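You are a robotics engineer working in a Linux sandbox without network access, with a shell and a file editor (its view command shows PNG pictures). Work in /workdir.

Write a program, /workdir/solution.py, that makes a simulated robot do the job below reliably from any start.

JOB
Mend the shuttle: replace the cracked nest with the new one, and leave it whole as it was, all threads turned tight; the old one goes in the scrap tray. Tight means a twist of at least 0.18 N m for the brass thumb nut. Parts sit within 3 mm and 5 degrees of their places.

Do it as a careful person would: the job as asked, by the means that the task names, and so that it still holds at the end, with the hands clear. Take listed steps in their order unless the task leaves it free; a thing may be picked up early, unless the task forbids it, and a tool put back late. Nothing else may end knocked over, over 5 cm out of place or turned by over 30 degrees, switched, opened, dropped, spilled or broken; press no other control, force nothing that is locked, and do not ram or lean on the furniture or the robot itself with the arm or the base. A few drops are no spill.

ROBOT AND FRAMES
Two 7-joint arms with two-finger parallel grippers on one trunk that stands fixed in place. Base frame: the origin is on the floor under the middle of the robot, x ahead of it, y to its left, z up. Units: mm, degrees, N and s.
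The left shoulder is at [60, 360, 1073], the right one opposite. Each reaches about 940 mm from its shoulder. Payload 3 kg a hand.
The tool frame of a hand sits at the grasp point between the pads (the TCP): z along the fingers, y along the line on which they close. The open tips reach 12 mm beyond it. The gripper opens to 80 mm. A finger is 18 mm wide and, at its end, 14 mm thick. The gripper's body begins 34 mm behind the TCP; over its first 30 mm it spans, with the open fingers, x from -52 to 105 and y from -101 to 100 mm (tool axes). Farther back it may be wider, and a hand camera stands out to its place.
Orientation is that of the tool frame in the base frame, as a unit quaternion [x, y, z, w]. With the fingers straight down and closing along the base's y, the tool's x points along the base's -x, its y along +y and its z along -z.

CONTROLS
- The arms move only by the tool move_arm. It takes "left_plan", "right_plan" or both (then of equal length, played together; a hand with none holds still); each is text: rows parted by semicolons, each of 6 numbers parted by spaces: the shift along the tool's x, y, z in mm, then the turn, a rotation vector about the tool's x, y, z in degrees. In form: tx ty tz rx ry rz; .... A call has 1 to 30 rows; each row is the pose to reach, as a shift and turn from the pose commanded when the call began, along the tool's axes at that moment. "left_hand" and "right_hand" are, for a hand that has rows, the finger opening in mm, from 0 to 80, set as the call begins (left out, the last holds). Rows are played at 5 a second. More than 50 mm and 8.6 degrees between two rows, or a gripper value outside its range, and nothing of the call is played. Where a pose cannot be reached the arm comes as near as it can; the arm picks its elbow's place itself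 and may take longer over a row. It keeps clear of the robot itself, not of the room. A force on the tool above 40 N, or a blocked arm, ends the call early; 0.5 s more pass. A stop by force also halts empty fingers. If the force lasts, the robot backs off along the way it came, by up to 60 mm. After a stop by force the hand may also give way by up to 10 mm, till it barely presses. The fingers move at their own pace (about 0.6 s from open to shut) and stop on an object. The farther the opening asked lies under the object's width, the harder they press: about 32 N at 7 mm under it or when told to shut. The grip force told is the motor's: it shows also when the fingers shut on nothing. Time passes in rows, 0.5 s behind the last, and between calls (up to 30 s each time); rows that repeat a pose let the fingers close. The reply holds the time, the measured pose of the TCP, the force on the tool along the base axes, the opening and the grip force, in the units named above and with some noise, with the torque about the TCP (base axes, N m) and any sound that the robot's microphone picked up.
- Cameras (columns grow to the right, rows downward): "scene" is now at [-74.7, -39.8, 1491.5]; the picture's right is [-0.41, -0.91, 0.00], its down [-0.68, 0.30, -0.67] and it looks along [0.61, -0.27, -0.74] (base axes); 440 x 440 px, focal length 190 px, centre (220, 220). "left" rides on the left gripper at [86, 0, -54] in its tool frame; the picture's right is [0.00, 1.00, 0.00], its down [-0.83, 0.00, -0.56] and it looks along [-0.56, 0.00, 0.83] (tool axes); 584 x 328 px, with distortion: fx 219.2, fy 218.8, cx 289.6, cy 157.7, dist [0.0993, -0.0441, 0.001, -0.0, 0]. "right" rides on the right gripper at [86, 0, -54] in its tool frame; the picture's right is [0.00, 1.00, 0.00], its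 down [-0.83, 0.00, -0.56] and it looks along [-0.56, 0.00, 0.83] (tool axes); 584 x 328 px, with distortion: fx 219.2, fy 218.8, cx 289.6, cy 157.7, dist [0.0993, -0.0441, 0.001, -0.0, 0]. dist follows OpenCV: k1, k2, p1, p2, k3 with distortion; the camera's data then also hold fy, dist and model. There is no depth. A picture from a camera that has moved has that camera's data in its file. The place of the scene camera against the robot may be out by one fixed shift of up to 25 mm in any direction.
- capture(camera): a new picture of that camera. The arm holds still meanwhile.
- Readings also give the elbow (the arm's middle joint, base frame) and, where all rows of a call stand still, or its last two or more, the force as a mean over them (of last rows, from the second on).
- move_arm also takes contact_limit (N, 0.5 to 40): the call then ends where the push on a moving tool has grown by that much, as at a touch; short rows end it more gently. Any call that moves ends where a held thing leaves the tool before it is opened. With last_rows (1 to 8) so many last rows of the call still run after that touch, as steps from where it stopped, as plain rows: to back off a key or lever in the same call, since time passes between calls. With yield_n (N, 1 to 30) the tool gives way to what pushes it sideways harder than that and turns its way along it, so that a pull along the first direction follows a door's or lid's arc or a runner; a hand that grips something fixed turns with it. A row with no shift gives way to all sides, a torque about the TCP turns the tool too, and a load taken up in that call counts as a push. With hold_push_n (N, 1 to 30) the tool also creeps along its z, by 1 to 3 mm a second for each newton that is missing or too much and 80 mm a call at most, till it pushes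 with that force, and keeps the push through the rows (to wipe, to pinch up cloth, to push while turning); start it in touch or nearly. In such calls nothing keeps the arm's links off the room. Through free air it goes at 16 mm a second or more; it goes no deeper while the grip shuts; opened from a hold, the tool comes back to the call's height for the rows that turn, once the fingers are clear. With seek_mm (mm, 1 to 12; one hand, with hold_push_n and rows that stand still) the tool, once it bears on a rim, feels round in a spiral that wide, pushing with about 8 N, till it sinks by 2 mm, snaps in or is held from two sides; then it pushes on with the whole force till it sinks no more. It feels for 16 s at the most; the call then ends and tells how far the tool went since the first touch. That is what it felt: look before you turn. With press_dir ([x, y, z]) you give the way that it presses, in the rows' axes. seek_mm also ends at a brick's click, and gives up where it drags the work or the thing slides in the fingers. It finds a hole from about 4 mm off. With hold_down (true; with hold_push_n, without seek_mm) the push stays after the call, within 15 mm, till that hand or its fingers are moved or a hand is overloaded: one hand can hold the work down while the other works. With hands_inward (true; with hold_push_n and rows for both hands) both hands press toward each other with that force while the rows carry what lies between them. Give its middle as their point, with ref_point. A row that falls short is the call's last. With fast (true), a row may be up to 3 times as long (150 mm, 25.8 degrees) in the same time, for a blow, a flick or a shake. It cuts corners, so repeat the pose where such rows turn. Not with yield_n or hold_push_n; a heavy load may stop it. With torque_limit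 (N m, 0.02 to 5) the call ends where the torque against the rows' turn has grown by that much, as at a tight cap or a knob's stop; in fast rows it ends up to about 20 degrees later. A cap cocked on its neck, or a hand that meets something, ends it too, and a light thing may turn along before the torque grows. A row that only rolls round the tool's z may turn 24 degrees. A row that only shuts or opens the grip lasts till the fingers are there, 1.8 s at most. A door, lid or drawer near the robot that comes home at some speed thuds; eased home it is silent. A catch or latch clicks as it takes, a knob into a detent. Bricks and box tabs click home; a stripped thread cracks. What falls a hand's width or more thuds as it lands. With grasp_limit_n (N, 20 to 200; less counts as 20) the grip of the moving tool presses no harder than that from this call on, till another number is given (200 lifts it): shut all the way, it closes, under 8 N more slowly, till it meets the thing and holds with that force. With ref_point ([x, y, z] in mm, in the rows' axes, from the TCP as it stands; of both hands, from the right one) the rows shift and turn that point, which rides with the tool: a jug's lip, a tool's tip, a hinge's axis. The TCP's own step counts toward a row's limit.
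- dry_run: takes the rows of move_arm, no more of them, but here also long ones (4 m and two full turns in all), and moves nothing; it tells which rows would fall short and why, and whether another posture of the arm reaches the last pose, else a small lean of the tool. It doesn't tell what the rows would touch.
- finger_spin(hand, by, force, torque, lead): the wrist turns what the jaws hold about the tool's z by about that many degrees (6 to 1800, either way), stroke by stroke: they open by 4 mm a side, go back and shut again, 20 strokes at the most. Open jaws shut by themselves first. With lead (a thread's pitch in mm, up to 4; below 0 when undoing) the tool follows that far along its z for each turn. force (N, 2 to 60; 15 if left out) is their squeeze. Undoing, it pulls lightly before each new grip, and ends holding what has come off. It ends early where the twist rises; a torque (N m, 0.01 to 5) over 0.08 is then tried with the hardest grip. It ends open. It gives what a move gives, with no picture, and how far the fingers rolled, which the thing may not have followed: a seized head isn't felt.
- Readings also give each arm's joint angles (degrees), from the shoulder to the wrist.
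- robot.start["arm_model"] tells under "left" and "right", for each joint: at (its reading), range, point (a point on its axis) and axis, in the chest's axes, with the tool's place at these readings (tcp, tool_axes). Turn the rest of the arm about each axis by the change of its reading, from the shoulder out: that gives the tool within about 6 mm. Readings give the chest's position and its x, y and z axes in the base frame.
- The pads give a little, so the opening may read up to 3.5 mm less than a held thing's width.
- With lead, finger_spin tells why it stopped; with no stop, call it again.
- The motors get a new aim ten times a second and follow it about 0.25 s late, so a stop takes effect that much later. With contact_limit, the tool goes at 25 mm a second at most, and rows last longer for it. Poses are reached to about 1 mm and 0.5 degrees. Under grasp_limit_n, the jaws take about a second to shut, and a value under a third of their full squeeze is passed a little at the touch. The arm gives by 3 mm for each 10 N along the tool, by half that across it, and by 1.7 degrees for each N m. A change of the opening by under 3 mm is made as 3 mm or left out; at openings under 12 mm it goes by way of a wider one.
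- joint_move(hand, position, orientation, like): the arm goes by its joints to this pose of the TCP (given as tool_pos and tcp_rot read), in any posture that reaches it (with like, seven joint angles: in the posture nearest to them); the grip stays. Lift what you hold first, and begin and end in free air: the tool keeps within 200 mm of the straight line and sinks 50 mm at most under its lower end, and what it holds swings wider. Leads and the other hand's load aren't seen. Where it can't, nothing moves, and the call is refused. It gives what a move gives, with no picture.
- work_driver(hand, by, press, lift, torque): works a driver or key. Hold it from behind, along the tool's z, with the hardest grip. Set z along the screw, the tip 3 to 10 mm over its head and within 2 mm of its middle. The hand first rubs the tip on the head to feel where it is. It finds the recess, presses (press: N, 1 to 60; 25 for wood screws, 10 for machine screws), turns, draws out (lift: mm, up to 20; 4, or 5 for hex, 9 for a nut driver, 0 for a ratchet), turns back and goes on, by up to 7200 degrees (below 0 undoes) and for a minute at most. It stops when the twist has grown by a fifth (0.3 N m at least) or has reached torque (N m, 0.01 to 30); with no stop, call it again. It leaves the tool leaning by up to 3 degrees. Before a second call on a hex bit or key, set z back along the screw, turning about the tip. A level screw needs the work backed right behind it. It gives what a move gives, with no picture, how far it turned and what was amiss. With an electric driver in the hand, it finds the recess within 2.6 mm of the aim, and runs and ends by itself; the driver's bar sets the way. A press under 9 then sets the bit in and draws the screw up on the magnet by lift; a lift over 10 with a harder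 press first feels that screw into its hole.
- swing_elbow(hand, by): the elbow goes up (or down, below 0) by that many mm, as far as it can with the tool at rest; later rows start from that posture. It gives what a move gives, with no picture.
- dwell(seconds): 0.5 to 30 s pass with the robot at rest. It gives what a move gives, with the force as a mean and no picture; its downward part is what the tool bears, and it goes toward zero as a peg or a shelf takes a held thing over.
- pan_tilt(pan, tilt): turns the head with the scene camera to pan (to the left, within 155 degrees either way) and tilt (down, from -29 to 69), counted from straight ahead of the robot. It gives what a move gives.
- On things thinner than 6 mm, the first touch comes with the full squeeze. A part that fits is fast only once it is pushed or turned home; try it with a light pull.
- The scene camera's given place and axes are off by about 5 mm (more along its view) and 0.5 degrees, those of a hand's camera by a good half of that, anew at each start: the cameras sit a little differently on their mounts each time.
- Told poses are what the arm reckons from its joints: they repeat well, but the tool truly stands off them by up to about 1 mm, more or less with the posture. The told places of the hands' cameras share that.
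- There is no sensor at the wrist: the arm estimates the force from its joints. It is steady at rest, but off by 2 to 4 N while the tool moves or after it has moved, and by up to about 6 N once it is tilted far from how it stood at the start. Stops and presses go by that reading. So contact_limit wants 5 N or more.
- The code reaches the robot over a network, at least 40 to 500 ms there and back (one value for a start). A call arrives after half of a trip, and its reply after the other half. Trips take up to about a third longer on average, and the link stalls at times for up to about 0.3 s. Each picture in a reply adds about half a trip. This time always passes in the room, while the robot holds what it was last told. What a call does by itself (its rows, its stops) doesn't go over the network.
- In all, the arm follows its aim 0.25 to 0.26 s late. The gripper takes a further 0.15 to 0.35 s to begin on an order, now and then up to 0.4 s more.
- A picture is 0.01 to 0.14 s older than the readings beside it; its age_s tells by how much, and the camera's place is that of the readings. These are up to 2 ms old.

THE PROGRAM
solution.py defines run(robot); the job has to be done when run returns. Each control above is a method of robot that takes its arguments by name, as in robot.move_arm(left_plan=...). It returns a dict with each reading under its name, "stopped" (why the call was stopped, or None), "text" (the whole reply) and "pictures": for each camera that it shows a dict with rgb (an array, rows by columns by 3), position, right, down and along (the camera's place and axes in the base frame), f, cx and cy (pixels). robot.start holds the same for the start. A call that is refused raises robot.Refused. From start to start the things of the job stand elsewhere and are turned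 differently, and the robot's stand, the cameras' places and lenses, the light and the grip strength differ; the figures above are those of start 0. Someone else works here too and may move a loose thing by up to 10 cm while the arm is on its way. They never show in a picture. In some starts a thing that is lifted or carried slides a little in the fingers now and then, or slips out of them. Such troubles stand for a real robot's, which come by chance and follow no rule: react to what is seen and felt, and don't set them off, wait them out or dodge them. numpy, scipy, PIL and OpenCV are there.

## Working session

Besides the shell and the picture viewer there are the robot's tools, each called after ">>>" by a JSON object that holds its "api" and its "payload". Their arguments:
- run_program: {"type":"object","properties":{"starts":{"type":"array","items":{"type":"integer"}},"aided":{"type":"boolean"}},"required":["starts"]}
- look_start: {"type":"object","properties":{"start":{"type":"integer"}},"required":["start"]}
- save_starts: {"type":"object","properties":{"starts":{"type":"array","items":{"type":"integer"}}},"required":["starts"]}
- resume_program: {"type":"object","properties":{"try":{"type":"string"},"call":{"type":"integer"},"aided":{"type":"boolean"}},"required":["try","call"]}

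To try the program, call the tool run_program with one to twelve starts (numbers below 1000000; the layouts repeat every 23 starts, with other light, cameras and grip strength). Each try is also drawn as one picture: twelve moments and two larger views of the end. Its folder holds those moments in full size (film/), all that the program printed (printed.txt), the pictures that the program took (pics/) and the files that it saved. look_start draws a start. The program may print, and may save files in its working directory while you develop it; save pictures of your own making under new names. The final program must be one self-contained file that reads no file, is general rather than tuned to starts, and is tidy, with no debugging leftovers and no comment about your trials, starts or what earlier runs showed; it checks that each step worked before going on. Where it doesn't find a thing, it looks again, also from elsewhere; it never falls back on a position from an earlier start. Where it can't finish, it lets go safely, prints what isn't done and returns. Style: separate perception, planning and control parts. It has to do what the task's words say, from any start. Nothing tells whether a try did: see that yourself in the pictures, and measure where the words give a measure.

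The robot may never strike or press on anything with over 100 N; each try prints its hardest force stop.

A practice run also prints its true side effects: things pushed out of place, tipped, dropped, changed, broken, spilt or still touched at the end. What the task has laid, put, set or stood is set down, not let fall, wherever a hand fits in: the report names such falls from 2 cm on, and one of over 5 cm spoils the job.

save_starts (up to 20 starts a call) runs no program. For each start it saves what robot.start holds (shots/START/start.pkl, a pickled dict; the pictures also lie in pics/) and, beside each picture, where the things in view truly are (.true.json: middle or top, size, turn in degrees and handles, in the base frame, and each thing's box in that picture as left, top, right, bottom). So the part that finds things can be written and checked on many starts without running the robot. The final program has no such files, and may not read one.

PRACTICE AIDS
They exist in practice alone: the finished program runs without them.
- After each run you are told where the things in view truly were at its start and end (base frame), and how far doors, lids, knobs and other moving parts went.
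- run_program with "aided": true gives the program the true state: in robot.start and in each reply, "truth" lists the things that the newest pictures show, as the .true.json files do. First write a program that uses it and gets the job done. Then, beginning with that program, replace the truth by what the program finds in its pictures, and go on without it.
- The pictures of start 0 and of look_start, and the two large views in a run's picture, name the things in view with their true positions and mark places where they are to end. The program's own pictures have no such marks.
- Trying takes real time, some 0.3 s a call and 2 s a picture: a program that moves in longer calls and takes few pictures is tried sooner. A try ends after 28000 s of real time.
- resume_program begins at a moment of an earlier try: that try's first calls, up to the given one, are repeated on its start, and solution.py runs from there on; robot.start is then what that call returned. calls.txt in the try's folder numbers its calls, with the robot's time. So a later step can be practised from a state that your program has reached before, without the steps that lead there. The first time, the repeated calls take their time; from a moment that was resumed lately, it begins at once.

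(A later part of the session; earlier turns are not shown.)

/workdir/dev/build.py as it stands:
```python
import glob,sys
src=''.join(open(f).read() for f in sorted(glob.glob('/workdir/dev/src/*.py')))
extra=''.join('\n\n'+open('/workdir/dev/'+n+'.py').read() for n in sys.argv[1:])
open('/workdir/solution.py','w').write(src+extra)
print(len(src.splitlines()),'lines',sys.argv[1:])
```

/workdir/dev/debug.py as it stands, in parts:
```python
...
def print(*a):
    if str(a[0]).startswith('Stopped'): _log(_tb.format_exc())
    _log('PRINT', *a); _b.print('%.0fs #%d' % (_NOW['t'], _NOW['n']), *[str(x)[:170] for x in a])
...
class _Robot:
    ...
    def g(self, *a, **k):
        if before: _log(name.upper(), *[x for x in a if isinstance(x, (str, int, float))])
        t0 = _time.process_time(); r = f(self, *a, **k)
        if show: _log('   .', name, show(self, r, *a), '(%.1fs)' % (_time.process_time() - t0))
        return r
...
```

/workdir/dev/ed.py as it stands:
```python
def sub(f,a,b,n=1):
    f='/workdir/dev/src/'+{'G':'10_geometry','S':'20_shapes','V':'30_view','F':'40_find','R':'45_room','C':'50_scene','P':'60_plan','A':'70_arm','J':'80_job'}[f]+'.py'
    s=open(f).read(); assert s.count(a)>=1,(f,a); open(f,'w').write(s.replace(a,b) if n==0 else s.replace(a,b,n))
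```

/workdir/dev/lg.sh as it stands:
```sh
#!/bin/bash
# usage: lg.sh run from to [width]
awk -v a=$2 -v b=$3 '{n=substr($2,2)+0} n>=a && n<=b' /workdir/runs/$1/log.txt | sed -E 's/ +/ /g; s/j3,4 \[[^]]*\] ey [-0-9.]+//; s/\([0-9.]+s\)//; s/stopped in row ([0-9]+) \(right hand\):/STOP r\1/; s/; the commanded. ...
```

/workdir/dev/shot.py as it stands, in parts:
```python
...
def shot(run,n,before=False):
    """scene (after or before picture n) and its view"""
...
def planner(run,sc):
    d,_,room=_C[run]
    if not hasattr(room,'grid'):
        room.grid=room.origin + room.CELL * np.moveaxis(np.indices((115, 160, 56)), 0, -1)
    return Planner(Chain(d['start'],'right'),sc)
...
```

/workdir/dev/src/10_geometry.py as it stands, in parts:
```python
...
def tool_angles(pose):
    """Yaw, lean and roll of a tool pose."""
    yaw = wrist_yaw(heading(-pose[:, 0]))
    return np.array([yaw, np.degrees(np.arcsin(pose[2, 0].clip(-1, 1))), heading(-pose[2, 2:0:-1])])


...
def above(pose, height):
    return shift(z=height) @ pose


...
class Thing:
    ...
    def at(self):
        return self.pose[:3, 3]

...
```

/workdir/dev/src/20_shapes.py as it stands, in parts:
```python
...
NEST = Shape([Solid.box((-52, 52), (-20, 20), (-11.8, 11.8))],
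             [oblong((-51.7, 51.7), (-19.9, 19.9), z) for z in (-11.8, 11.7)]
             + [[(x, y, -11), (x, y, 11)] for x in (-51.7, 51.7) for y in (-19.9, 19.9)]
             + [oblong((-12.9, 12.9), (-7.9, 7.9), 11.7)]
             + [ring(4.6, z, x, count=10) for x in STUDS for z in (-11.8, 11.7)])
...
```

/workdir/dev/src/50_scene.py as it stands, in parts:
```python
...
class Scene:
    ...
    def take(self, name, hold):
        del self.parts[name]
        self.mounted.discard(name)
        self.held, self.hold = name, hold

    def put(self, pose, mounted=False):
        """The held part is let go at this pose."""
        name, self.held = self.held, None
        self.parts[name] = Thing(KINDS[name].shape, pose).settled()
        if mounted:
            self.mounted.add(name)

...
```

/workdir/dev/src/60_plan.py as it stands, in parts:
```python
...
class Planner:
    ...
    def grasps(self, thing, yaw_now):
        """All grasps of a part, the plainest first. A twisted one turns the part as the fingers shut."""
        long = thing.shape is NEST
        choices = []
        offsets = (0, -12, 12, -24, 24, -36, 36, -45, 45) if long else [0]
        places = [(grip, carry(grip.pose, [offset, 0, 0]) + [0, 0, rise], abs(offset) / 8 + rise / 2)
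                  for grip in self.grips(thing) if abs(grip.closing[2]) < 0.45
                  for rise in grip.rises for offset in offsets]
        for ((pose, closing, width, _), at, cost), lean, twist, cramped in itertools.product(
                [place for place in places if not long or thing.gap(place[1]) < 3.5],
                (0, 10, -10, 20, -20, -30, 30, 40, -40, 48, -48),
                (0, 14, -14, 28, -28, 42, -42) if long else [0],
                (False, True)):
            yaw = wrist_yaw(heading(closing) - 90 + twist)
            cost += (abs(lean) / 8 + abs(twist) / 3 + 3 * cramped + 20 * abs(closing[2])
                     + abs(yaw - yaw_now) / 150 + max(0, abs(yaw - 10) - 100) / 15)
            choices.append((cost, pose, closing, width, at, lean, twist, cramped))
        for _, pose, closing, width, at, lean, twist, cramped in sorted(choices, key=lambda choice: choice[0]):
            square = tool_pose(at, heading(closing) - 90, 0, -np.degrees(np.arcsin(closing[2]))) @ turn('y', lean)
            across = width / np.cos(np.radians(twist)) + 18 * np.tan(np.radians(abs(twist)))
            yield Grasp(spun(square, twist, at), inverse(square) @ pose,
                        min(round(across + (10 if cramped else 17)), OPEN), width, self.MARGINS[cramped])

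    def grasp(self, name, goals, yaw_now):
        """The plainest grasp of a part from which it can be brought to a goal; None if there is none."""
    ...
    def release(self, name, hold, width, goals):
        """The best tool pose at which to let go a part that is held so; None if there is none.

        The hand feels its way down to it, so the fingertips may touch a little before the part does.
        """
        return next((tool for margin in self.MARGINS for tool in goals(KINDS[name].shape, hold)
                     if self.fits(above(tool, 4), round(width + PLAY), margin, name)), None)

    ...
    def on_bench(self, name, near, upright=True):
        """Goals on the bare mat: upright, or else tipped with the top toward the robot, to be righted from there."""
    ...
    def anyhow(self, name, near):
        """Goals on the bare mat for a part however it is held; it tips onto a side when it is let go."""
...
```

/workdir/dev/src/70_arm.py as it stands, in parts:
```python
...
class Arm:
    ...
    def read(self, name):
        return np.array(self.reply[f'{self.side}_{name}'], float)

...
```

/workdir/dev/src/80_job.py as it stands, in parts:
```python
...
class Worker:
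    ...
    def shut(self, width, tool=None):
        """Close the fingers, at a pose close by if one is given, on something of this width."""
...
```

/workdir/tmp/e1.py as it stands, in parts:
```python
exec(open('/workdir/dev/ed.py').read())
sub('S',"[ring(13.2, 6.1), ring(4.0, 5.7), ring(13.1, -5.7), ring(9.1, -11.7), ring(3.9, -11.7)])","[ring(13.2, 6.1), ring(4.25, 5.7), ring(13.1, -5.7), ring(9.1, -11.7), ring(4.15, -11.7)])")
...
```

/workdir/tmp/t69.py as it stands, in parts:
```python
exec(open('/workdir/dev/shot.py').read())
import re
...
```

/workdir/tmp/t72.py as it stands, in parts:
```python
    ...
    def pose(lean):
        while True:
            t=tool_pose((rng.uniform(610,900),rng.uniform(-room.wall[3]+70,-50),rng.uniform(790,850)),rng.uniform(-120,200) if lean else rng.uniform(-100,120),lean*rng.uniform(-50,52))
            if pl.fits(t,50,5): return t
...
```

>>> {"api": "run_program", "payload": {"starts": [131,180,171,139,164,177], "aided": true}}

```text
start 131: the program ran to its end; ended at 904 s after 260 calls; force stops 0; side effects: none; picture: runs/049_start131/film.png
truly, at the start (base frame, mm): new nest middle [709.0, -411.0, 732.0], turned 169.0 degrees; brass thumb nut middle [770.0, -207.0, 765.0], turned -90.0 degrees; brass thumb nut middle [770.0, -283.0, 765.0], turned -90.0 degrees; cracked nest middle [770.0, -245.0, 744.0], turned -90.0 degrees; scrap tray top [700.0, -30.0, 724.0], turned -71.0 degrees; scrap tray middle [700.0, -30.0, 740.0], turned -71.0 degrees; white plug middle [605.0, 142.0, 726.0], turned 180.0 degrees; white plug middle [651.0, 142.0, 726.0], turned -180.0 degrees; green test lead middle [791.0, 106.0, 722.0]; power lever middle [772.0, 257.0, 811.0], turned to -22.0 degrees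 (shut -22.0, open 22.0); white test lead middle [628.0, 259.0, 722.0]; green plug middle [908.0, 83.0, 726.0], turned -90.0 degrees; green plug middle [908.0, 129.0, 726.0], turned -90.0 degrees
truly, at the end (base frame, mm): new nest middle [636.0, -382.0, 772.0], turned 90.0 degrees; brass thumb nut middle [693.0, -176.0, 729.0], turned 19.0 degrees; brass thumb nut middle [656.0, -293.0, 729.0], turned 92.0 degrees; cracked nest middle [712.0, -25.0, 736.0], turned 19.0 degrees; scrap tray top [700.0, -30.0, 724.0], turned -71.0 degrees; scrap tray middle [700.0, -30.0, 740.0], turned -71.0 degrees; white test lead middle [628.0, 259.0, 722.0]; leaflet middle [954.0, -210.0, 853.0], turned -93.0 degrees; white plug middle [605.0, 142.0, 726.0], turned 180.0 degrees; power lever middle [772.0, 257.0, 811.0], turned to -22.0 degrees (shut -22.0, open 22.0); white plug middle [651.0, 142.0, 726.0], turned -180.0 degrees; green test lead middle [791.0, 106.0, 722.0]
truly, parts that move: power lever turns from -22 (shut) to 22 (open) degrees: -22 at the start, -22 to -22 on the way, -22 at the end
243s #102 Trouble: the second nut slipped out of the fingers
296s #125 Trouble: the old nest slipped out of the fingers
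386s #164 Trouble: the new nest slipped out of the fingers
537s #198 Trouble: the hand met something on its way down to the new nest
596s #208 Trouble: the fingers shut to 45 mm, not on something of 40 mm
660s #220 Trouble: the fingers shut to 45 mm, not on something of 40 mm
717s #230 Trouble: the fingers shut to 45 mm, not on something of 40 mm
777s #240 Trouble: the fingers shut to 45 mm, not on something of 40 mm
842s #251 Trouble: the fingers shut to 45 mm, not on something of 40 mm
894s #256 Trouble: the hand met something on its way down to the new nest
904s #260 Not done: the new nest is not on the shuttle; the first nut is not tight on the new nest; the second nut is not tight on the new nest

start 180: the program ran to its end; ended at 652 s after 351 calls; force stops 0; side effects: none; picture: runs/049_start180/film.png
truly, at the start (base frame, mm): new nest middle [653.0, -299.0, 732.0], turned -91.0 degrees; brass thumb nut middle [770.0, -207.0, 765.0], turned -90.0 degrees; brass thumb nut middle [770.0, -283.0, 765.0], turned -90.0 degrees; cracked nest middle [770.0, -245.0, 744.0], turned -90.0 degrees; scrap tray top [713.0, -6.0, 724.0], turned -100.0 degrees; power lever middle [772.0, 257.0, 811.0], turned to -22.0 degrees (shut -22.0, open 22.0); white plug middle [651.0, 142.0, 726.0], turned -180.0 degrees; white plug middle [605.0, 142.0, 726.0], turned 180.0 degrees; white test lead middle [628.0, 259.0, 722.0]; scrap tray middle [713.0, -6.0, 740.0], turned -100.0 degrees; green test lead middle [791.0, 106.0, 722.0]; green plug middle [908.0, 129.0, 726.0], turned -90.0 degrees; green plug middle [908.0, 83.0, 726.0], turned -90.0 degrees
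truly, at the end (base frame, mm): new nest middle [770.0, -245.0, 744.0], turned 90.0 degrees; brass thumb nut middle [770.0, -207.0, 765.0], turned 81.0 degrees; brass thumb nut middle [770.0, -283.0, 765.0], turned -148.0 degrees; cracked nest middle [733.0, 7.0, 744.0], turned 152.0 degrees; scrap tray top [713.0, -7.0, 724.0], turned -100.0 degrees; scrap tray middle [713.0, -7.0, 740.0], turned -100.0 degrees; white test lead middle [628.0, 259.0, 722.0]; power lever middle [772.0, 257.0, 811.0], turned to -22.0 degrees (shut -22.0, open 22.0); white plug middle [605.0, 142.0, 726.0], turned 180.0 degrees; white plug middle [651.0, 142.0, 726.0], turned -180.0 degrees; green test lead middle [791.0, 106.0, 722.0]
truly, parts that move: power lever turns from -22 (shut) to 22 (open) degrees: -22 at the start, -22 to -22 on the way, -22 at the end
108s #59 Trouble: the first nut slipped out of the fingers
236s #129 Trouble: the old nest slipped out of the fingers
275s #152 Trouble: the new nest slipped out of the fingers
292s #162 Trouble: the new nest slipped out of the fingers
652s #351 The shuttle is mended.

start 171: the program ran to its end; ended at 827 s after 355 calls; force stops 1, the hardest at 40 N; side effects: none; picture: runs/049_start171/film.png
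truly, at the start (base frame, mm): new nest middle [657.0, -432.0, 732.0], turned -16.0 degrees; brass thumb nut middle [770.0, -207.0, 765.0], turned -90.0 degrees; brass thumb nut middle [770.0, -283.0, 765.0], turned -90.0 degrees; cracked nest middle [770.0, -245.0, 744.0], turned -90.0 degrees; scrap tray top [813.0, -40.0, 724.0], turned -112.0 degrees; power lever middle [772.0, 257.0, 811.0], turned to -22.0 degrees (shut -22.0, open 22.0); white plug middle [651.0, 142.0, 726.0], turned -180.0 degrees; white plug middle [605.0, 142.0, 726.0], turned 180.0 degrees; green test lead middle [791.0, 106.0, 722.0]; white test lead middle [628.0, 259.0, 722.0]; scrap tray middle [813.0, -40.0, 740.0], turned -112.0 degrees; green plug middle [908.0, 129.0, 726.0], turned -90.0 degrees; green plug middle [908.0, 83.0, 726.0], turned -90.0 degrees
truly, at the end (base frame, mm): new nest middle [770.0, -245.0, 744.0], turned 89.0 degrees; brass thumb nut middle [770.0, -207.0, 765.0], turned -131.0 degrees; brass thumb nut middle [770.0, -283.0, 765.0], turned 22.0 degrees; cracked nest middle [803.0, -41.0, 736.0], turned 151.0 degrees; scrap tray top [813.0, -40.0, 724.0], turned -112.0 degrees; scrap tray middle [813.0, -40.0, 740.0], turned -112.0 degrees; white test lead middle [628.0, 259.0, 722.0]; white plug middle [605.0, 142.0, 726.0], turned 180.0 degrees; power lever middle [772.0, 257.0, 811.0], turned to -22.0 degrees (shut -22.0, open 22.0); white plug middle [651.0, 142.0, 726.0], turned -180.0 degrees; green test lead middle [791.0, 106.0, 722.0]
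truly, parts that move: power lever turns from -22 (shut) to 22 (open) degrees: -22 at the start, -22 to -22 on the way, -22 at the end
225s #105 Trouble: the second nut slipped out of the fingers
276s #129 Trouble: the old nest slipped out of the fingers
335s #141 Trouble: stopped in row 1 (right hand): the force on the tool passed its limit at 40 N (the readings are from after the stop); the commanded pose is now the measured one
339s #143 Trouble: there seems to be no room to grasp the new nest
411s #164 Trouble: the new nest slipped out of the fingers
646s #266 Trouble: the second nut does not stay still in the fingers
826s #355 The shuttle is mended.

start 139: the program ran to its end; ended at 1063 s after 432 calls; force stops 0; side effects: none; picture: runs/049_start139/film.png
truly, at the start (base frame, mm): new nest middle [824.0, -380.0, 732.0], turned 61.0 degrees; brass thumb nut middle [770.0, -207.0, 765.0], turned -90.0 degrees; brass thumb nut middle [770.0, -283.0, 765.0], turned -90.0 degrees; cracked nest middle [770.0, -245.0, 744.0], turned -90.0 degrees; scrap tray top [695.0, -41.0, 724.0], turned -89.0 degrees; white plug middle [605.0, 142.0, 726.0], turned 180.0 degrees; white plug middle [651.0, 142.0, 726.0], turned -180.0 degrees; scrap tray middle [695.0, -41.0, 740.0], turned -89.0 degrees; white test lead middle [628.0, 259.0, 722.0]; power lever middle [772.0, 257.0, 811.0], turned to -22.0 degrees (shut -22.0, open 22.0); green test lead middle [791.0, 106.0, 722.0]
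truly, at the end (base frame, mm): new nest middle [770.0, -245.0, 744.0], turned -90.0 degrees; brass thumb nut middle [770.0, -207.0, 765.0], turned 117.0 degrees; brass thumb nut middle [770.0, -283.0, 765.0], turned 167.0 degrees; cracked nest middle [703.0, -37.0, 736.0], turned -175.0 degrees; scrap tray top [695.0, -41.0, 724.0], turned -89.0 degrees; scrap tray middle [695.0, -41.0, 740.0], turned -89.0 degrees; white test lead middle [628.0, 259.0, 722.0]; power lever middle [772.0, 257.0, 811.0], turned to -22.0 degrees (shut -22.0, open 22.0); white plug middle [605.0, 142.0, 726.0], turned 180.0 degrees; white plug middle [651.0, 142.0, 726.0], turned -180.0 degrees; green test lead middle [791.0, 106.0, 722.0]
truly, parts that move: power lever turns from -22 (shut) to 22 (open) degrees: -22 at the start, -22 to -22 on the way, -22 at the end
118s #57 Trouble: the first nut slipped out of the fingers
266s #127 Trouble: the old nest slipped out of the fingers
312s #150 Trouble: the new nest slipped out of the fingers
886s #348 Trouble: the second nut slipped out of the fingers
1062s #432 The shuttle is mended.

start 164: the program ran to its end; ended at 653 s after 328 calls; force stops 0; side effects: none; picture: runs/049_start164/film.png
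truly, at the start (base frame, mm): new nest middle [650.0, -316.0, 732.0], turned 109.0 degrees; brass thumb nut middle [770.0, -257.0, 765.0], turned -90.0 degrees; brass thumb nut middle [770.0, -333.0, 765.0], turned -90.0 degrees; cracked nest middle [770.0, -295.0, 744.0], turned -90.0 degrees; scrap tray top [715.0, -65.0, 724.0], turned -85.0 degrees; white plug middle [605.0, 92.0, 726.0], turned 180.0 degrees; white plug middle [651.0, 92.0, 726.0], turned -180.0 degrees; power lever middle [772.0, 207.0, 811.0], turned to -22.0 degrees (shut -22.0, open 22.0); scrap tray middle [715.0, -65.0, 740.0], turned -85.0 degrees; green test lead middle [791.0, 56.0, 722.0]; white test lead middle [628.0, 209.0, 722.0]; green plug middle [908.0, 33.0, 726.0], turned -90.0 degrees; green plug middle [908.0, 79.0, 726.0], turned -90.0 degrees
truly, at the end (base frame, mm): new nest middle [770.0, -295.0, 744.0], turned 90.0 degrees; brass thumb nut middle [770.0, -257.0, 765.0], turned 98.0 degrees; brass thumb nut middle [770.0, -333.0, 765.0], turned 22.0 degrees; cracked nest middle [718.0, -82.0, 736.0], turned -169.0 degrees; scrap tray top [715.0, -64.0, 724.0], turned -85.0 degrees; scrap tray middle [715.0, -64.0, 740.0], turned -85.0 degrees; white test lead middle [628.0, 209.0, 722.0]; white plug middle [651.0, 92.0, 726.0], turned -180.0 degrees; white plug middle [605.0, 92.0, 726.0], turned 180.0 degrees; power lever middle [772.0, 207.0, 811.0], turned to -22.0 degrees (shut -22.0, open 22.0); green test lead middle [791.0, 56.0, 722.0]; green plug middle [908.0, 33.0, 726.0], turned -90.0 degrees; leaflet middle [1043.0, -235.0, 853.0], turned -109.0 degrees
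truly, parts that move: power lever turns from -22 (shut) to 22 (open) degrees: -22 at the start, -22 to -22 on the way, -22 at the end
236s #122 Trouble: the old nest slipped out of the fingers
263s #140 Trouble: the new nest slipped out of the fingers
653s #328 The shuttle is mended.

start 177: the program ran to its end; ended at 977 s after 437 calls; force stops 0; side effects: none; picture: runs/049_start177/film.png
truly, at the start (base frame, mm): new nest middle [709.0, -411.0, 732.0], turned 169.0 degrees; brass thumb nut middle [770.0, -207.0, 765.0], turned -90.0 degrees; brass thumb nut middle [770.0, -283.0, 765.0], turned -90.0 degrees; cracked nest middle [770.0, -245.0, 744.0], turned -90.0 degrees; scrap tray top [700.0, -30.0, 724.0], turned -71.0 degrees; power lever middle [772.0, 257.0, 811.0], turned to -22.0 degrees (shut -22.0, open 22.0); scrap tray middle [700.0, -30.0, 740.0], turned -71.0 degrees; white plug middle [651.0, 142.0, 726.0], turned -180.0 degrees; white plug middle [605.0, 142.0, 726.0], turned 180.0 degrees; green test lead middle [791.0, 106.0, 722.0]; white test lead middle [628.0, 259.0, 722.0]; green plug middle [908.0, 83.0, 726.0], turned -90.0 degrees; green plug middle [908.0, 129.0, 726.0], turned -90.0 degrees; leaflet middle [954.0, -210.0, 853.0], turned -93.0 degrees
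truly, at the end (base frame, mm): new nest middle [770.0, -245.0, 744.0], turned 90.0 degrees; brass thumb nut middle [770.0, -207.0, 765.0], turned -130.0 degrees; brass thumb nut middle [770.0, -283.0, 765.0], turned -133.0 degrees; cracked nest middle [694.0, -11.0, 744.0], turned -163.0 degrees; scrap tray top [694.0, -11.0, 724.0], turned -73.0 degrees; scrap tray middle [694.0, -11.0, 740.0], turned -73.0 degrees; white test lead middle [628.0, 259.0, 722.0]; leaflet middle [954.0, -210.0, 853.0], turned -93.0 degrees; white plug middle [605.0, 142.0, 726.0], turned 180.0 degrees; power lever middle [772.0, 257.0, 811.0], turned to -22.0 degrees (shut -22.0, open 22.0); white plug middle [651.0, 142.0, 726.0], turned -180.0 degrees; green test lead middle [791.0, 106.0, 722.0]
truly, parts that move: power lever turns from -22 (shut) to 22 (open) degrees: -22 at the start, -22 to -22 on the way, -22 at the end
213s #107 Trouble: the second nut slipped out of the fingers
291s #146 Trouble: the old nest slipped out of the fingers
425s #200 Trouble: the new nest slipped out of the fingers
476s #222 Trouble: the first nut slipped out of the fingers
977s #437 The shuttle is mended.
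```

```bash
cd /workdir; dev/lg.sh 049_start131 158 232 200 | grep -v 'in_hand\| m1 ' | cut -c1-190 | head -120
```

```text
 375.0 #158 . observe brass 0.88  ERR first nut [ 0.1 -0.7 1.5] ERR second nut [0.7 1.4 1.6] ERR old nest [ 0.3 -0.1 1.6] ERR new nest [ 1.4 -0. 0.3] 
 379.6 #160 m3 -> [ 723.7 -372.8 813.6] [12.2 10.2 -0. ] w 39.6 g 37.6 F [0.9, -1.4, -2.6] Tz -0.08  
 379.6 #160 INJECT new nest 3 16 [ 723.7 -372.8 813.6]
 381.4 #161 m2 hand=64.6 -> [ 728.7 -359.9 813.5] [20.2 10.2 -0.1] w 64.7 g 0.0 F [-0.5, -3.6, 0.1] Tz -0.13  
 385.9 #164 PRINT Trouble: the new nest slipped out of the fingers
 385.9 #164 BACK_OFF
 387.8 #165 HUNT new nest
 389.8 #166 m5 hand=80.0 -> [ 675.8 -360. 871. ] [-0.2 -0.3 -0.1] w 79.6 g 0.0 F [-1.1, -1.9, -1.0] Tz -0.16  
 389.8 #167 . anywhere green 0.80 [ 729.6 -383.1 741.8] h10.4 t90.0 
 389.8 #167 . observe brass 0.89, brass 0.90  ERR first nut [0.3 0.1 1.5] ERR second nut [0.2 0.8 1.6] ERR old nest [ 0.3 -0.1 1.6] 
 389.8 #167 . anywhere green 0.80 [ 729.6 -383.1 741.8] h10.4 t90.0 
 389.8 #167 . anywhere green 0.79 [ 731.7 -383.7 738.2] h10.7 t90.7 
 389.8 #167 EXAMINE new nest
 396.6 #168 m2 -> [ 704.6 -383.2 851.7] [-0.1 -0.2 -0.1] w 79.6 g 0.0 F [-0.4, -2.8, -1.2] Tz 0.0  
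 396.6 #169 . anywhere green 0.87 [ 729.3 -383.5 741.8] h10.5 t90.0 
 396.6 #169 . observe brass 0.92, brass 0.89  ERR first nut [ 0.4 -0.4 1.5] ERR second nut [-0.1 -0.1 1.6] ERR old nest [ 0.3 -0.1 1.6] 
 400.3 #170 joint -> [ 704.2 -383.2 851.5] [-0.1 -0.2 -0.2] w 79.6 g 0.0 F [0.0, -1.3, 0.3] Tz -0.04  
 402.9 #171 m8 -> [ 715.1 -403.5 852.4] [55. -0. -0.] w 79.6 g 0.0 F [-2.4, -0.2, -1.8] Tz -0.04  
 402.9 #172 . anywhere green 0.87 [ 729.4 -383.4 741.8] h10.5 t90.0 
 402.9 #172 . observe brass 0.91  ERR first nut [ 0.1 -0.4 1.5] ERR second nut [-0.1 -0.1 1.6] ERR old nest [ 0.3 -0.1 1.6] 
 409.6 #173 m15 -> [ 715.1 -362.6 851.9] [-55. 0.1 -0.1] w 79.6 g 0.0 F [-1.0, -1.9, -1.4] Tz 0.01  
 409.6 #174 . anywhere green 0.86 [ 729.6 -383.4 741.8] h10.3 t90.0 
 409.6 #174 . observe  ERR first nut [ 0.1 -0.4 1.5] ERR second nut [-0.1 -0.1 1.6] ERR old nest [ 0.3 -0.1 1.6] 
 409.6 #174 . anywhere green 0.86 [ 729.6 -383.5 741.8] h10.5 t90.0 
 409.6 #174 . identify new nest [ 729.6 -383.5 741.8] h10.5 t90.0 
 409.6 #174 FIT new nest
 409.6 #174 PICK_UP new nest
 409.6 #174 . grasp None 
 409.6 #174 . grasp None 
 409.6 #174 . grasp new nest [ 729.6 -383.5 756.8] [ 10.5 -40. 0. ] off [ 9.6 0. 11.5] op 34 
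 430.5 #175 joint -> [ 715.1 -362.4 852.2] [-55. -0. -0.2] w 79.6 g 0.1 F [-1.0, -1.9, -0.6] Tz -0.05  
 435.4 #176 m15 hand=34.0 -> [ 729.4 -382.8 811.3] [ 10.6 -33.3 -0.1] w 33.9 g 0.0 F [-2.5, -1.1, -2.2] Tz -0.04  
 437.1 #177 joint -> [ 729.4 -383. 810.8] [ 10.5 -33.3 -0.2] w 33.9 g 0.1 F [-3.4, -0.8, -0.9] Tz -0.07  
 438.9 #178 m2 hand=34.0 -> [ 729.2 -383.2 810.9] [ 10.7 -39.8 -0. ] w 33.9 g 0.1 F [-2.5, -1.8, -1.8] Tz -0.05  
 438.9 #179 . observe green 0.94  ERR first nut [ 0.1 -0.4 1.5] ERR second nut [-0.1 -0.1 1.6] ERR old nest [ 0.3 -0.1 1.6] ERR new nest [ 0.2 -0.5 1.8] 
 438.9 #179 . grasp None 
 438.9 #179 . grasp None 
 438.9 #179 . grasp new nest [ 729.2 -383.5 756.8] [ 10.5 -40. 0. ] off [ 9.6 0. 11.5] op 34 
 458.4 #181 m2 contact_limit=8 -> [ 729.3 -383.4 756.5] [ 10.7 -39.8 -0. ] w 33.9 g 0.1 F [-3.8, -0.3, -2.0] Tz -0.06  
 458.4 #182 . observe green 0.84  ERR first nut [ 0.1 -0.4 1.5] ERR second nut [-0.1 -0.1 1.6] ERR old nest [ 0.3 -0.1 1.6] ERR new nest [-0.3 -0.4 1.8] 
 461.8 #183 m2 hand=0.0 -> [ 729.5 -383.3 756.6] [ 10.6 -40.2 0.3] w 24.0 g 38.9 F [-4.6, -0.8, -0.2] Tz -0.04  
 465.1 #184 m2 contact_limit=15 -> [ 729.3 -384.3 811.9] [ 10.5 -40.1 0.3] w 24.0 g 37.9 F [-3.7, -1.3, -3.0] Tz -0.17  
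 465.1 #185 . observe  ERR first nut [ 0.1 -0.4 1.5] ERR second nut [-0.1 -0.1 1.6] ERR old nest [ 0.3 -0.1 1.6] ERR new nest [ 0.5 -0.4 2.2] 
 465.1 #185 SET_ASIDE
 465.1 #185 SET_DOWN
 470.7 #186 m14 -> [ 653.4 -382.9 822.1] [-0.1 50.7 0.2] w 24.0 g 37.8 F [0.9, -2.7, -1.4] Tz -0.29  
 470.7 #187 . observe brass 0.89, brass 0.85  ERR first nut [0.5 0. 1.5] ERR second nut [0.3 0.4 1.6] ERR old nest [ 0.3 -0.1 1.6] ERR new nest [ 1.6 -0.4 1.3] 
 477.5 #189 m16 contact_limit=6 -> [ 653.7 -382.3 773. ] [ 0. 50.4 -0. ] w 24.0 g 38.1 F [-0.3, -4.9, 1.6] Tz -0.39  STOP r8 the force on the tool changed by as much as was asked
 477.5 #189 . touch_down -0.3 
 482.7 #191 m2 contact_limit=15 -> [ 653.7 -382.6 828.3] [ 0. 50.4 -0. ] w 35.9 g 0.0 F [0.6, -3.1, -0.4] Tz -0.15  
 482.7 #192 . observe green 0.88, brass 0.89, brass 0.86  ERR first nut [0.5 0.1 1.5] ERR second nut [0.3 0.3 1.6] ERR old nest [ 0.3 -0.1 1.6] ERR new nest [ 1.1 -0.3 1.8] 
 482.7 #192 PICK_UP new nest
 482.7 #192 . grasp None 
 482.7 #192 . grasp new nest [ 638.1 -382.3 788.8] [132.8 -30. -0. ] off [ 7.5 0. 13. ] op 80 
 505.0 #193 joint -> [ 654.1 -382.2 827.8] [ 0. 50.4 -0. ] w 35.9 g 0.0 F [1.0, -1.5, -1.1] Tz -0.2  
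 510.2 #194 m20 hand=80.0 -> [ 642.7 -381.3 839.2] [93.8 0. -0. ] w 80.1 g 0.0 F [-0.3, -2.3, -1.0] Tz -0.05  
 513.4 #195 m11 -> [ 637.7 -382.6 844.2] [133.1 -30. 0.1] w 80.1 g 0.1 F [0.0, -3.8, -0.6] Tz -0.09  
 513.4 #196 . observe orange 0.95, green 0.83, brass 0.92, brass 0.89  ERR first nut [ 0.2 -1. 1.5] ERR second nut [-0.9 -0.8 1.6] ERR old nest [ 0.3 -0.1 1.6] ERR new nest [-0.1 -0.3 1.8] 
 513.4 #196 . grasp None 
 513.4 #196 . grasp new nest [ 636.9 -382.3 788.8] [133.1 -30. -0. ] off [ 7.5 0. 13. ] op 80 
 537.0 #198 m2 contact_limit=8 -> [ 637.3 -382.1 798.4] [133.1 -30. 0.1] w 80.1 g 0.1 F [-0.1, -2.6, 0.6] Tz -0.06  STOP r2 the force on the tool changed by as much as was asked
 537.0 #198 PRINT Trouble: the hand met something on its way down to the new nest
 537.0 #198 BACK_OFF
 538.2 #199 FIT new nest
 538.2 #199 PICK_UP new nest
 538.2 #199 . grasp None 
 538.2 #199 . grasp new nest [ 636.9 -382.3 800.8] [133.1 -30. -0. ] off [13.5 0. 23.4] op 80 
 560.2 #200 m3 hand=80.0 -> [ 636.9 -382.1 856. ] [133. -30.1 -0. ] w 80.1 g 0.0 F [1.1, -3.2, -1.0] Tz -0.13  
 560.2 #201 . observe orange 0.95, green 0.86, brass 0.90, brass 0.90  ERR first nut [ 0.1 -0.6 1.5] ERR second nut [-0.8 -0.8 1.6] ERR old nest [ 0.3 -0.1 1.6] ERR new nest [ 0. -0.1 1.8] 
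 560.2 #201 . grasp None 
 560.2 #201 . grasp new nest [ 637. -382.1 800.8] [132.6 -30. -0. ] off [13.5 0. 23.4] op 80 
 586.5 #203 m2 contact_limit=8 -> [ 637. -382.5 800.7] [132.6 -30.1 -0.1] w 80.1 g 0.0 F [-0.2, -2.1, 0.5] Tz 0.04  
 586.5 #204 . anywhere green 0.72 [ 636.1 -379.2 773.8] h164.0 t90.0 
 586.5 #204 . anywhere brass 0.70 [ 693.3 -168.4 727.6] h150.0 t180.0 
 586.5 #204 . observe orange 0.89, green 0.79, brass 0.94, brass 0.74  ERR first nut [-0.1 -0.5 1.5] ERR second nut [-1.4 -1.6 1.6] ERR old nest [ 0.3 -0.1 1.6] ERR new nest [-0.2 0.2 1.8] 
 592.0 #205 m2 hand=0.0 -> [ 636.9 -382.5 800.6] [132.5 -30.1 -0.1] w 45.1 g 37.9 F [-0.1, -2.0, 0.7] Tz 0.04  
 595.7 #208 PRINT Trouble: the fingers shut to 45 mm, not on something of 40 mm
 595.7 #208 BACK_OFF
 598.7 #210 FIT new nest
 598.7 #210 PICK_UP new nest
 598.7 #210 . grasp None 
 598.7 #210 . grasp new nest [ 636.8 -381.8 812.8] [ 48.6 -30. -0. ] off [19.5 0. 33.8] op 80 
 624.0 #211 m20 hand=80.0 -> [ 636.8 -382.1 868.3] [ 48.8 -22.7 0.3] w 80.1 g 0.0 F [-1.3, -0.1, -1.2] Tz -0.06  
 625.3 #212 m2 -> [ 636.8 -381.7 867.5] [ 48.7 -30.1 0.1] w 80.1 g 0.0 F [-2.4, -2.6, -2.2] Tz 0.01  
 625.3 #213 . observe green 0.88, brass 0.91, brass 0.84  ERR first nut [-0.5 -0.6 1.5] ERR second nut [-0.3 1. 1.6] ERR old nest [ 0.3 -0.1 1.6] ERR new nest [0.6 1. 1.8] 
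 625.3 #213 . grasp None 
 625.3 #213 . grasp new nest [ 637.6 -382. 812.8] [ 47.4 -30. -0. ] off [19.5 0. 33.8] op 80 
 651.7 #215 m2 contact_limit=8 -> [ 637.3 -381.6 812.5] [ 47.4 -30.1 0.1] w 80.1 g 0.1 F [-0.6, -1.3, -1.2] Tz -0.09  
 651.7 #216 . anywhere brass 0.72 [ 690.3 -181.9 733.5] h-52.0 t0.0 
 651.7 #216 . observe green 0.86, brass 0.92, brass 0.77  ERR first nut [-0.7 -0.6 1.5] ERR second nut [-0.5 0.4 1.6] ERR old nest [ 0.3 -0.1 1.6] ERR new nest [0.6 1.1 1.8] 
 655.9 #217 m2 hand=0.0 -> [ 637.3 -381.7 812.6] [ 47.5 -30. -0.1] w 45.3 g 37.5 F [-0.6, -1.4, -1.2] Tz -0.11  
 659.6 #220 PRINT Trouble: the fingers shut to 45 mm, not on something of 40 mm
 659.6 #220 BACK_OFF
 661.1 #221 FIT new nest
 661.1 #221 PICK_UP new nest
 661.1 #221 . grasp None 
 661.1 #221 . grasp new nest [ 637.6 -381.9 821.8] [ 47.4 -30. -0. ] off [24. 0. 41.6] op 80 
 684.0 #222 m3 hand=80.0 -> [ 637.6 -382.1 877.4] [ 47.5 -30. -0.1] w 80.1 g 0.0 F [-2.5, -1.1, -1.5] Tz -0.25  
 684.0 #223 . observe green 0.90, brass 0.89, brass 0.88  ERR first nut [-0.2 -0.4 1.5] ERR second nut [-0.3 0.9 1.6] ERR old nest [ 0.3 -0.1 1.6] ERR new nest [1.4 0.4 1.8] 
 684.0 #223 . grasp None 
 684.0 #223 . grasp new nest [ 637.4 -381.6 821.8] [ 47.6 -30. -0. ] off [24. 0. 41.6] op 80 
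 709.6 #225 m2 contact_limit=8 -> [ 637.6 -381.6 822.2] [ 47.4 -30.1 -0.1] w 80.1 g 0.0 F [-2.0, -1.9, -0.9] Tz -0.02  
 709.6 #226 . anywhere brass 0.69 [ 690.5 -180.5 733.5] h142.0 t0.0 
 709.6 #226 . observe green 0.86, brass 0.92, brass 0.75  ERR first nut [-0.4 -0. 1.5] ERR second nut [-1. 0.7 1.6] ERR old nest [ 0.3 -0.1 1.6] ERR new nest [1.1 0.2 1.8] 
 713.9 #227 m2 hand=0.0 -> [ 637.9 -381.4 822. ] [ 47.5 -29.7 0.2] w 45.1 g 38.0 F [-1.3, -0.7, -0.6] Tz -0.05  
 717.4 #230 PRINT Trouble: the fingers shut to 45 mm, not on something of 40 mm
 717.4 #230 BACK_OFF
 719.1 #231 FIT new nest
 719.1 #231 PICK_UP new nest
 719.1 #231 . grasp None 
 719.1 #231 . grasp new nest [ 637.1 -381.8 806.8] [ 48. -30. -0.] off [16.5 0. 28.6] op 80 
 743.7 #232 m2 hand=80.0 -> [ 636.8 -381.8 862.2] [ 47.9 -30.1 -0.1] w 80.1 g 0.0 F [-3.1, -0.7, -1.9] Tz -0.04  
```

```bash
cd /workdir; dev/lg.sh 049_start171 128 150 260 | cut -c1-260 | head -70
```

```text
 275.5 #128 m1 hand=0.0 -> [802.5 -41.2 848.5] [150.2 9.9 0.4] w 0.0 g 21.7 F [0.1, 0.6, -1.0] Tz -0.12  
 276.5 #129 m1 hand=0.0 -> [802.5 -41.1 848.5] [150.2 9.9 0.4] w 0.0 g 21.3 F [0.1, 0.6, -1.0] Tz -0.12  
 276.5 #129 PRINT Trouble: the old nest slipped out of the fingers
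 276.5 #129 BACK_OFF
 277.9 #130 m1 hand=12.0 -> [802.5 -41.2 848.5] [150.2 9.9 0.4] w 12.0 g 0.0 F [0.1, 0.6, -0.9] Tz -0.11  
 277.9 #130 HUNT old nest
 283.0 #131 m20 hand=80.0 -> [752.6 -40.8 869.5] [7.1 0.5 0.2] w 79.9 g 0.0 F [0.2, 0.6, -1.3] Tz -0.05  
 284.2 #132 m2 -> [750.4 -41.7 869.8] [ 0.1 -0.1 0.2] w 79.9 g 0.1 F [0.2, 0.9, -0.3] Tz -0.1  
 284.2 #133 . anywhere olive 0.94 [803. -41.1 736.1] h150.5 t0.0 
 284.2 #133 . observe orange 0.95, brass 0.93  
 284.2 #133 FIT new nest
 284.2 #133 PICK_UP new nest
 284.2 #133 . grasp new nest [ 644.7 -427.8 735.1] [-16.2 -0. -0. ] off [-12. -0. 3.] op 50 
 288.7 #134 m11 hand=50.0 -> [ 644.8 -428. 790.3] [-16.3 -0.3 0.2] w 50.0 g 0.0 F [0.7, 1.2, -0.5] Tz -0.17  
 288.7 #135 . observe green 0.85, brass 0.89  
 288.7 #135 . grasp None 
 288.7 #135 . grasp new nest [ 644.1 -497.1 747.1] [-71.5 -30. -0. ] off [28.3 -0. 1. ] op 80 
 310.4 #136 m15 hand=80.0 -> [ 643.8 -496.9 802.1] [-71.2 -30. 0.3] w 79.9 g 0.0 F [-1.5, 1.4, -2.1] Tz -0.03  
 310.4 #137 . observe green 0.90 
 310.4 #137 . grasp None 
 310.4 #137 . grasp new nest [ 643.3 -496.8 747.1] [-71.6 -30. -0. ] off [28.3 0. 1. ] op 80 
 329.7 #138 m1 hand=80.0 -> [ 644.1 -496.4 802.1] [-71.2 -30. 0.3] w 79.9 g 0.0 F [-1.5, 1.6, -2.1] Tz -0.04  
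 332.8 #139 m2 contact_limit=8 -> [ 643.4 -496.8 747.2] [-71.8 -29.7 -0.1] w 79.9 g 0.0 F [-0.7, 1.1, -1.7] Tz -0.04  
 332.8 #140 . observe green 0.92 
 334.6 #141 m2 hand=0.0 -> [ 642.8 -497.2 748.6] [-71.6 -29.5 0.1] w 41.6 g 39.4 F [-0.7, 0.1, -0.4] Tz -0.05  stops so far: 1, the hardest at 40 N | STOP r1 the force on the tool passed its limit at 40 N (the readings are from after the stop); the
 334.6 #141 PRINT Trouble: STOP r1 the force on the tool passed its limit at 40 N (the readings are from after the stop)
 334.6 #141 BACK_OFF
 336.0 #142 m1 hand=53.6 -> [ 642.7 -497.1 748.5] [-71.6 -29.5 0.1] w 53.6 g 0.1 F [-1.0, 0.3, -1.1] Tz -0.1  stops so far: 1, the hardest at 40 N
 338.8 #143 m2 contact_limit=15 -> [ 642.7 -497.4 799.3] [-71.6 -29.5 0.1] w 53.6 g 0.1 F [-1.7, 0.6, -2.0] Tz -0.15  stops so far: 1, the hardest at 40 N
 338.8 #143 FIT new nest
 338.8 #143 PICK_UP new nest
 338.8 #143 . grasp None 
 338.8 #143 . grasp None 
 338.8 #143 . grasp None 
 338.8 #143 . grasp None 
 338.8 #143 PUSH_FREE new nest
 338.8 #143 PRINT Trouble: there seems to be no room to grasp the new nest
 338.8 #143 BACK_OFF
 369.8 #144 m1 contact_limit=15 -> [ 642.6 -497.4 800.3] [-71.6 -29.5 0.1] w 53.6 g 0.0 F [-1.0, 0.7, -1.6] Tz -0.2  stops so far: 1, the hardest at 40 N
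 369.8 #144 HUNT new nest
 370.9 #145 m1 -> [ 643.4 -497.5 807. ] [-71.6 -29.5 0. ] w 53.6 g 0.0 F [-0.1, 0.9, -1.8] Tz -0.25  stops so far: 1, the hardest at 40 N
 375.8 #146 m20 hand=80.0 -> [ 640.1 -388.6 866.8] [47. 0.1 0.2] w 79.7 g 0.0 F [0.7, 1.1, -2.2] Tz -0.21  stops so far: 1, the hardest at 40 N
 378.0 #147 m7 -> [ 639.7 -459.8 870. ] [54.9 30.1 0.1] w 79.7 g 0.1 F [-0.5, 1.7, -1.2] Tz 0.02  stops so far: 1, the hardest at 40 N
 378.0 #148 . anywhere green 0.94 [ 623. -462.2 732.1] h115.6 t0.0 
 378.0 #148 . observe 
 378.0 #148 FIT new nest
 378.0 #148 PICK_UP new nest
 378.0 #148 . grasp new nest [ 623. -462.2 738.1] [-64.4 -20. -0. ] off [2.1 0. 5.6] op 57 
 384.5 #149 m20 hand=57.0 -> [ 623.9 -388.7 793.4] [-64.5 0.1 -0.1] w 56.6 g 0.0 F [1.3, 1.0, -0.3] Tz -0.04  stops so far: 1, the hardest at 40 N
 386.3 #150 m5 -> [ 623.4 -462.5 792.8] [-64.4 -19.9 -0.2] w 56.6 g 0.0 F [-0.8, 1.5, -1.3] Tz -0.23  stops so far: 1, the hardest at 40 N
```

```bash
cd /workdir; python - <<'E'
exec(open('/workdir/dev/ed.py').read())
sub('P','''        long = thing.shape is NEST
        choices = []
''','''        long = thing.shape is NEST
        twists = (0, 14, -14, 28, -28, 42, -42) if long and abs(thing.pose[2, 0]) < 0.6 else [0]
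        choices = []
''')
sub('P','''                (0, 10, -10, 20, -20, -30, 30, 40, -40, 48, -48),
                (0, 14, -14, 28, -28, 42, -42) if long else [0],
                (False, True)):''','''                (0, 10, -10, 20, -20, -30, 30, 40, -40, 48, -48), twists, (False, True)):''')
sub('P','''A twisted one turns the part as the fingers shut.''','''A twisted one turns a lying nest as the fingers shut.''')
E
python - <<'E'
exec(open('/workdir/dev/shot.py').read())
def sh(t): return 'None' if t is None else '%s %s'%(t[:3,3].round(),tool_angles(t).round())
run='049_start131'
sc,v=shot(run,192); pl=planner(run,sc); name='new nest'
near=v.tool
for it in range(5):
    th=sc.parts[name]; print('nest',th.at.round(),th.pose[:3,:3].round(1).tolist())
    for i,c in enumerate([pl.on_studs,pl.on_bench(name,near),pl.on_bench(name,near,False),pl.anyhow(name,near)]):
        t0=time.time(); g=pl.grasp(name,c,tool_angles(near)[0]); print('GUTA'[i],g and sh(g.tool),g and g.width,'%.1f'%(time.time()-t0))
        if g: break
    if not g or i==0: break
    near=above(g.tool,55); sc.take(name,g.hold)
    for c in [pl.on_bench(name,near),pl.on_bench(name,near,False),pl.anyhow(name,near)]:
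        r=pl.release(name,g.hold,g.width,c)
        if r is not None: break
    print('  release',sh(r)); sc.put(r@g.hold); near=above(r,55)
E
```

```text
nest [ 638. -382.  774.] [[-0.0, 1.0, 0.0], [-0.0, 0.0, -1.0], [-1.0, -0.0, 0.0]]
G None None 0.6
U None None 3.1
T [ 638. -382.  813.] [ 1. -0.  0.] 24.0 0.2
  release [ 638. -383.  813.] [-90.  -0.   0.]
nest [ 638. -383.  774.] [[0.0, 0.0, -1.0], [-0.0, -1.0, -0.0], [-1.0, 0.0, 0.0]]
G None None 0.5
U [ 638. -383.  813.] [  0. -30.  -0.] 40.0 0.5
  release [ 619. -349.  746.] [120.  52.  -0.]
nest [ 638. -383.  734.] [[-0.5, -0.9, -0.0], [0.9, -0.5, 0.0], [-0.0, -0.0, 1.0]]
G [ 638. -383.  740.] [120.  10.   0.] 40.0 0.1
```

```bash
cd /workdir; awk 'length>120' dev/src/*.py; python dev/build.py debug inject; python -c "print([(n,n%23) for n in range(184,196)])"
```

```text
2065 lines ['debug', 'inject']
[(184, 0), (185, 1), (186, 2), (187, 3), (188, 4), (189, 5), (190, 6), (191, 7), (192, 8), (193, 9), (194, 10), (195, 11)]
```

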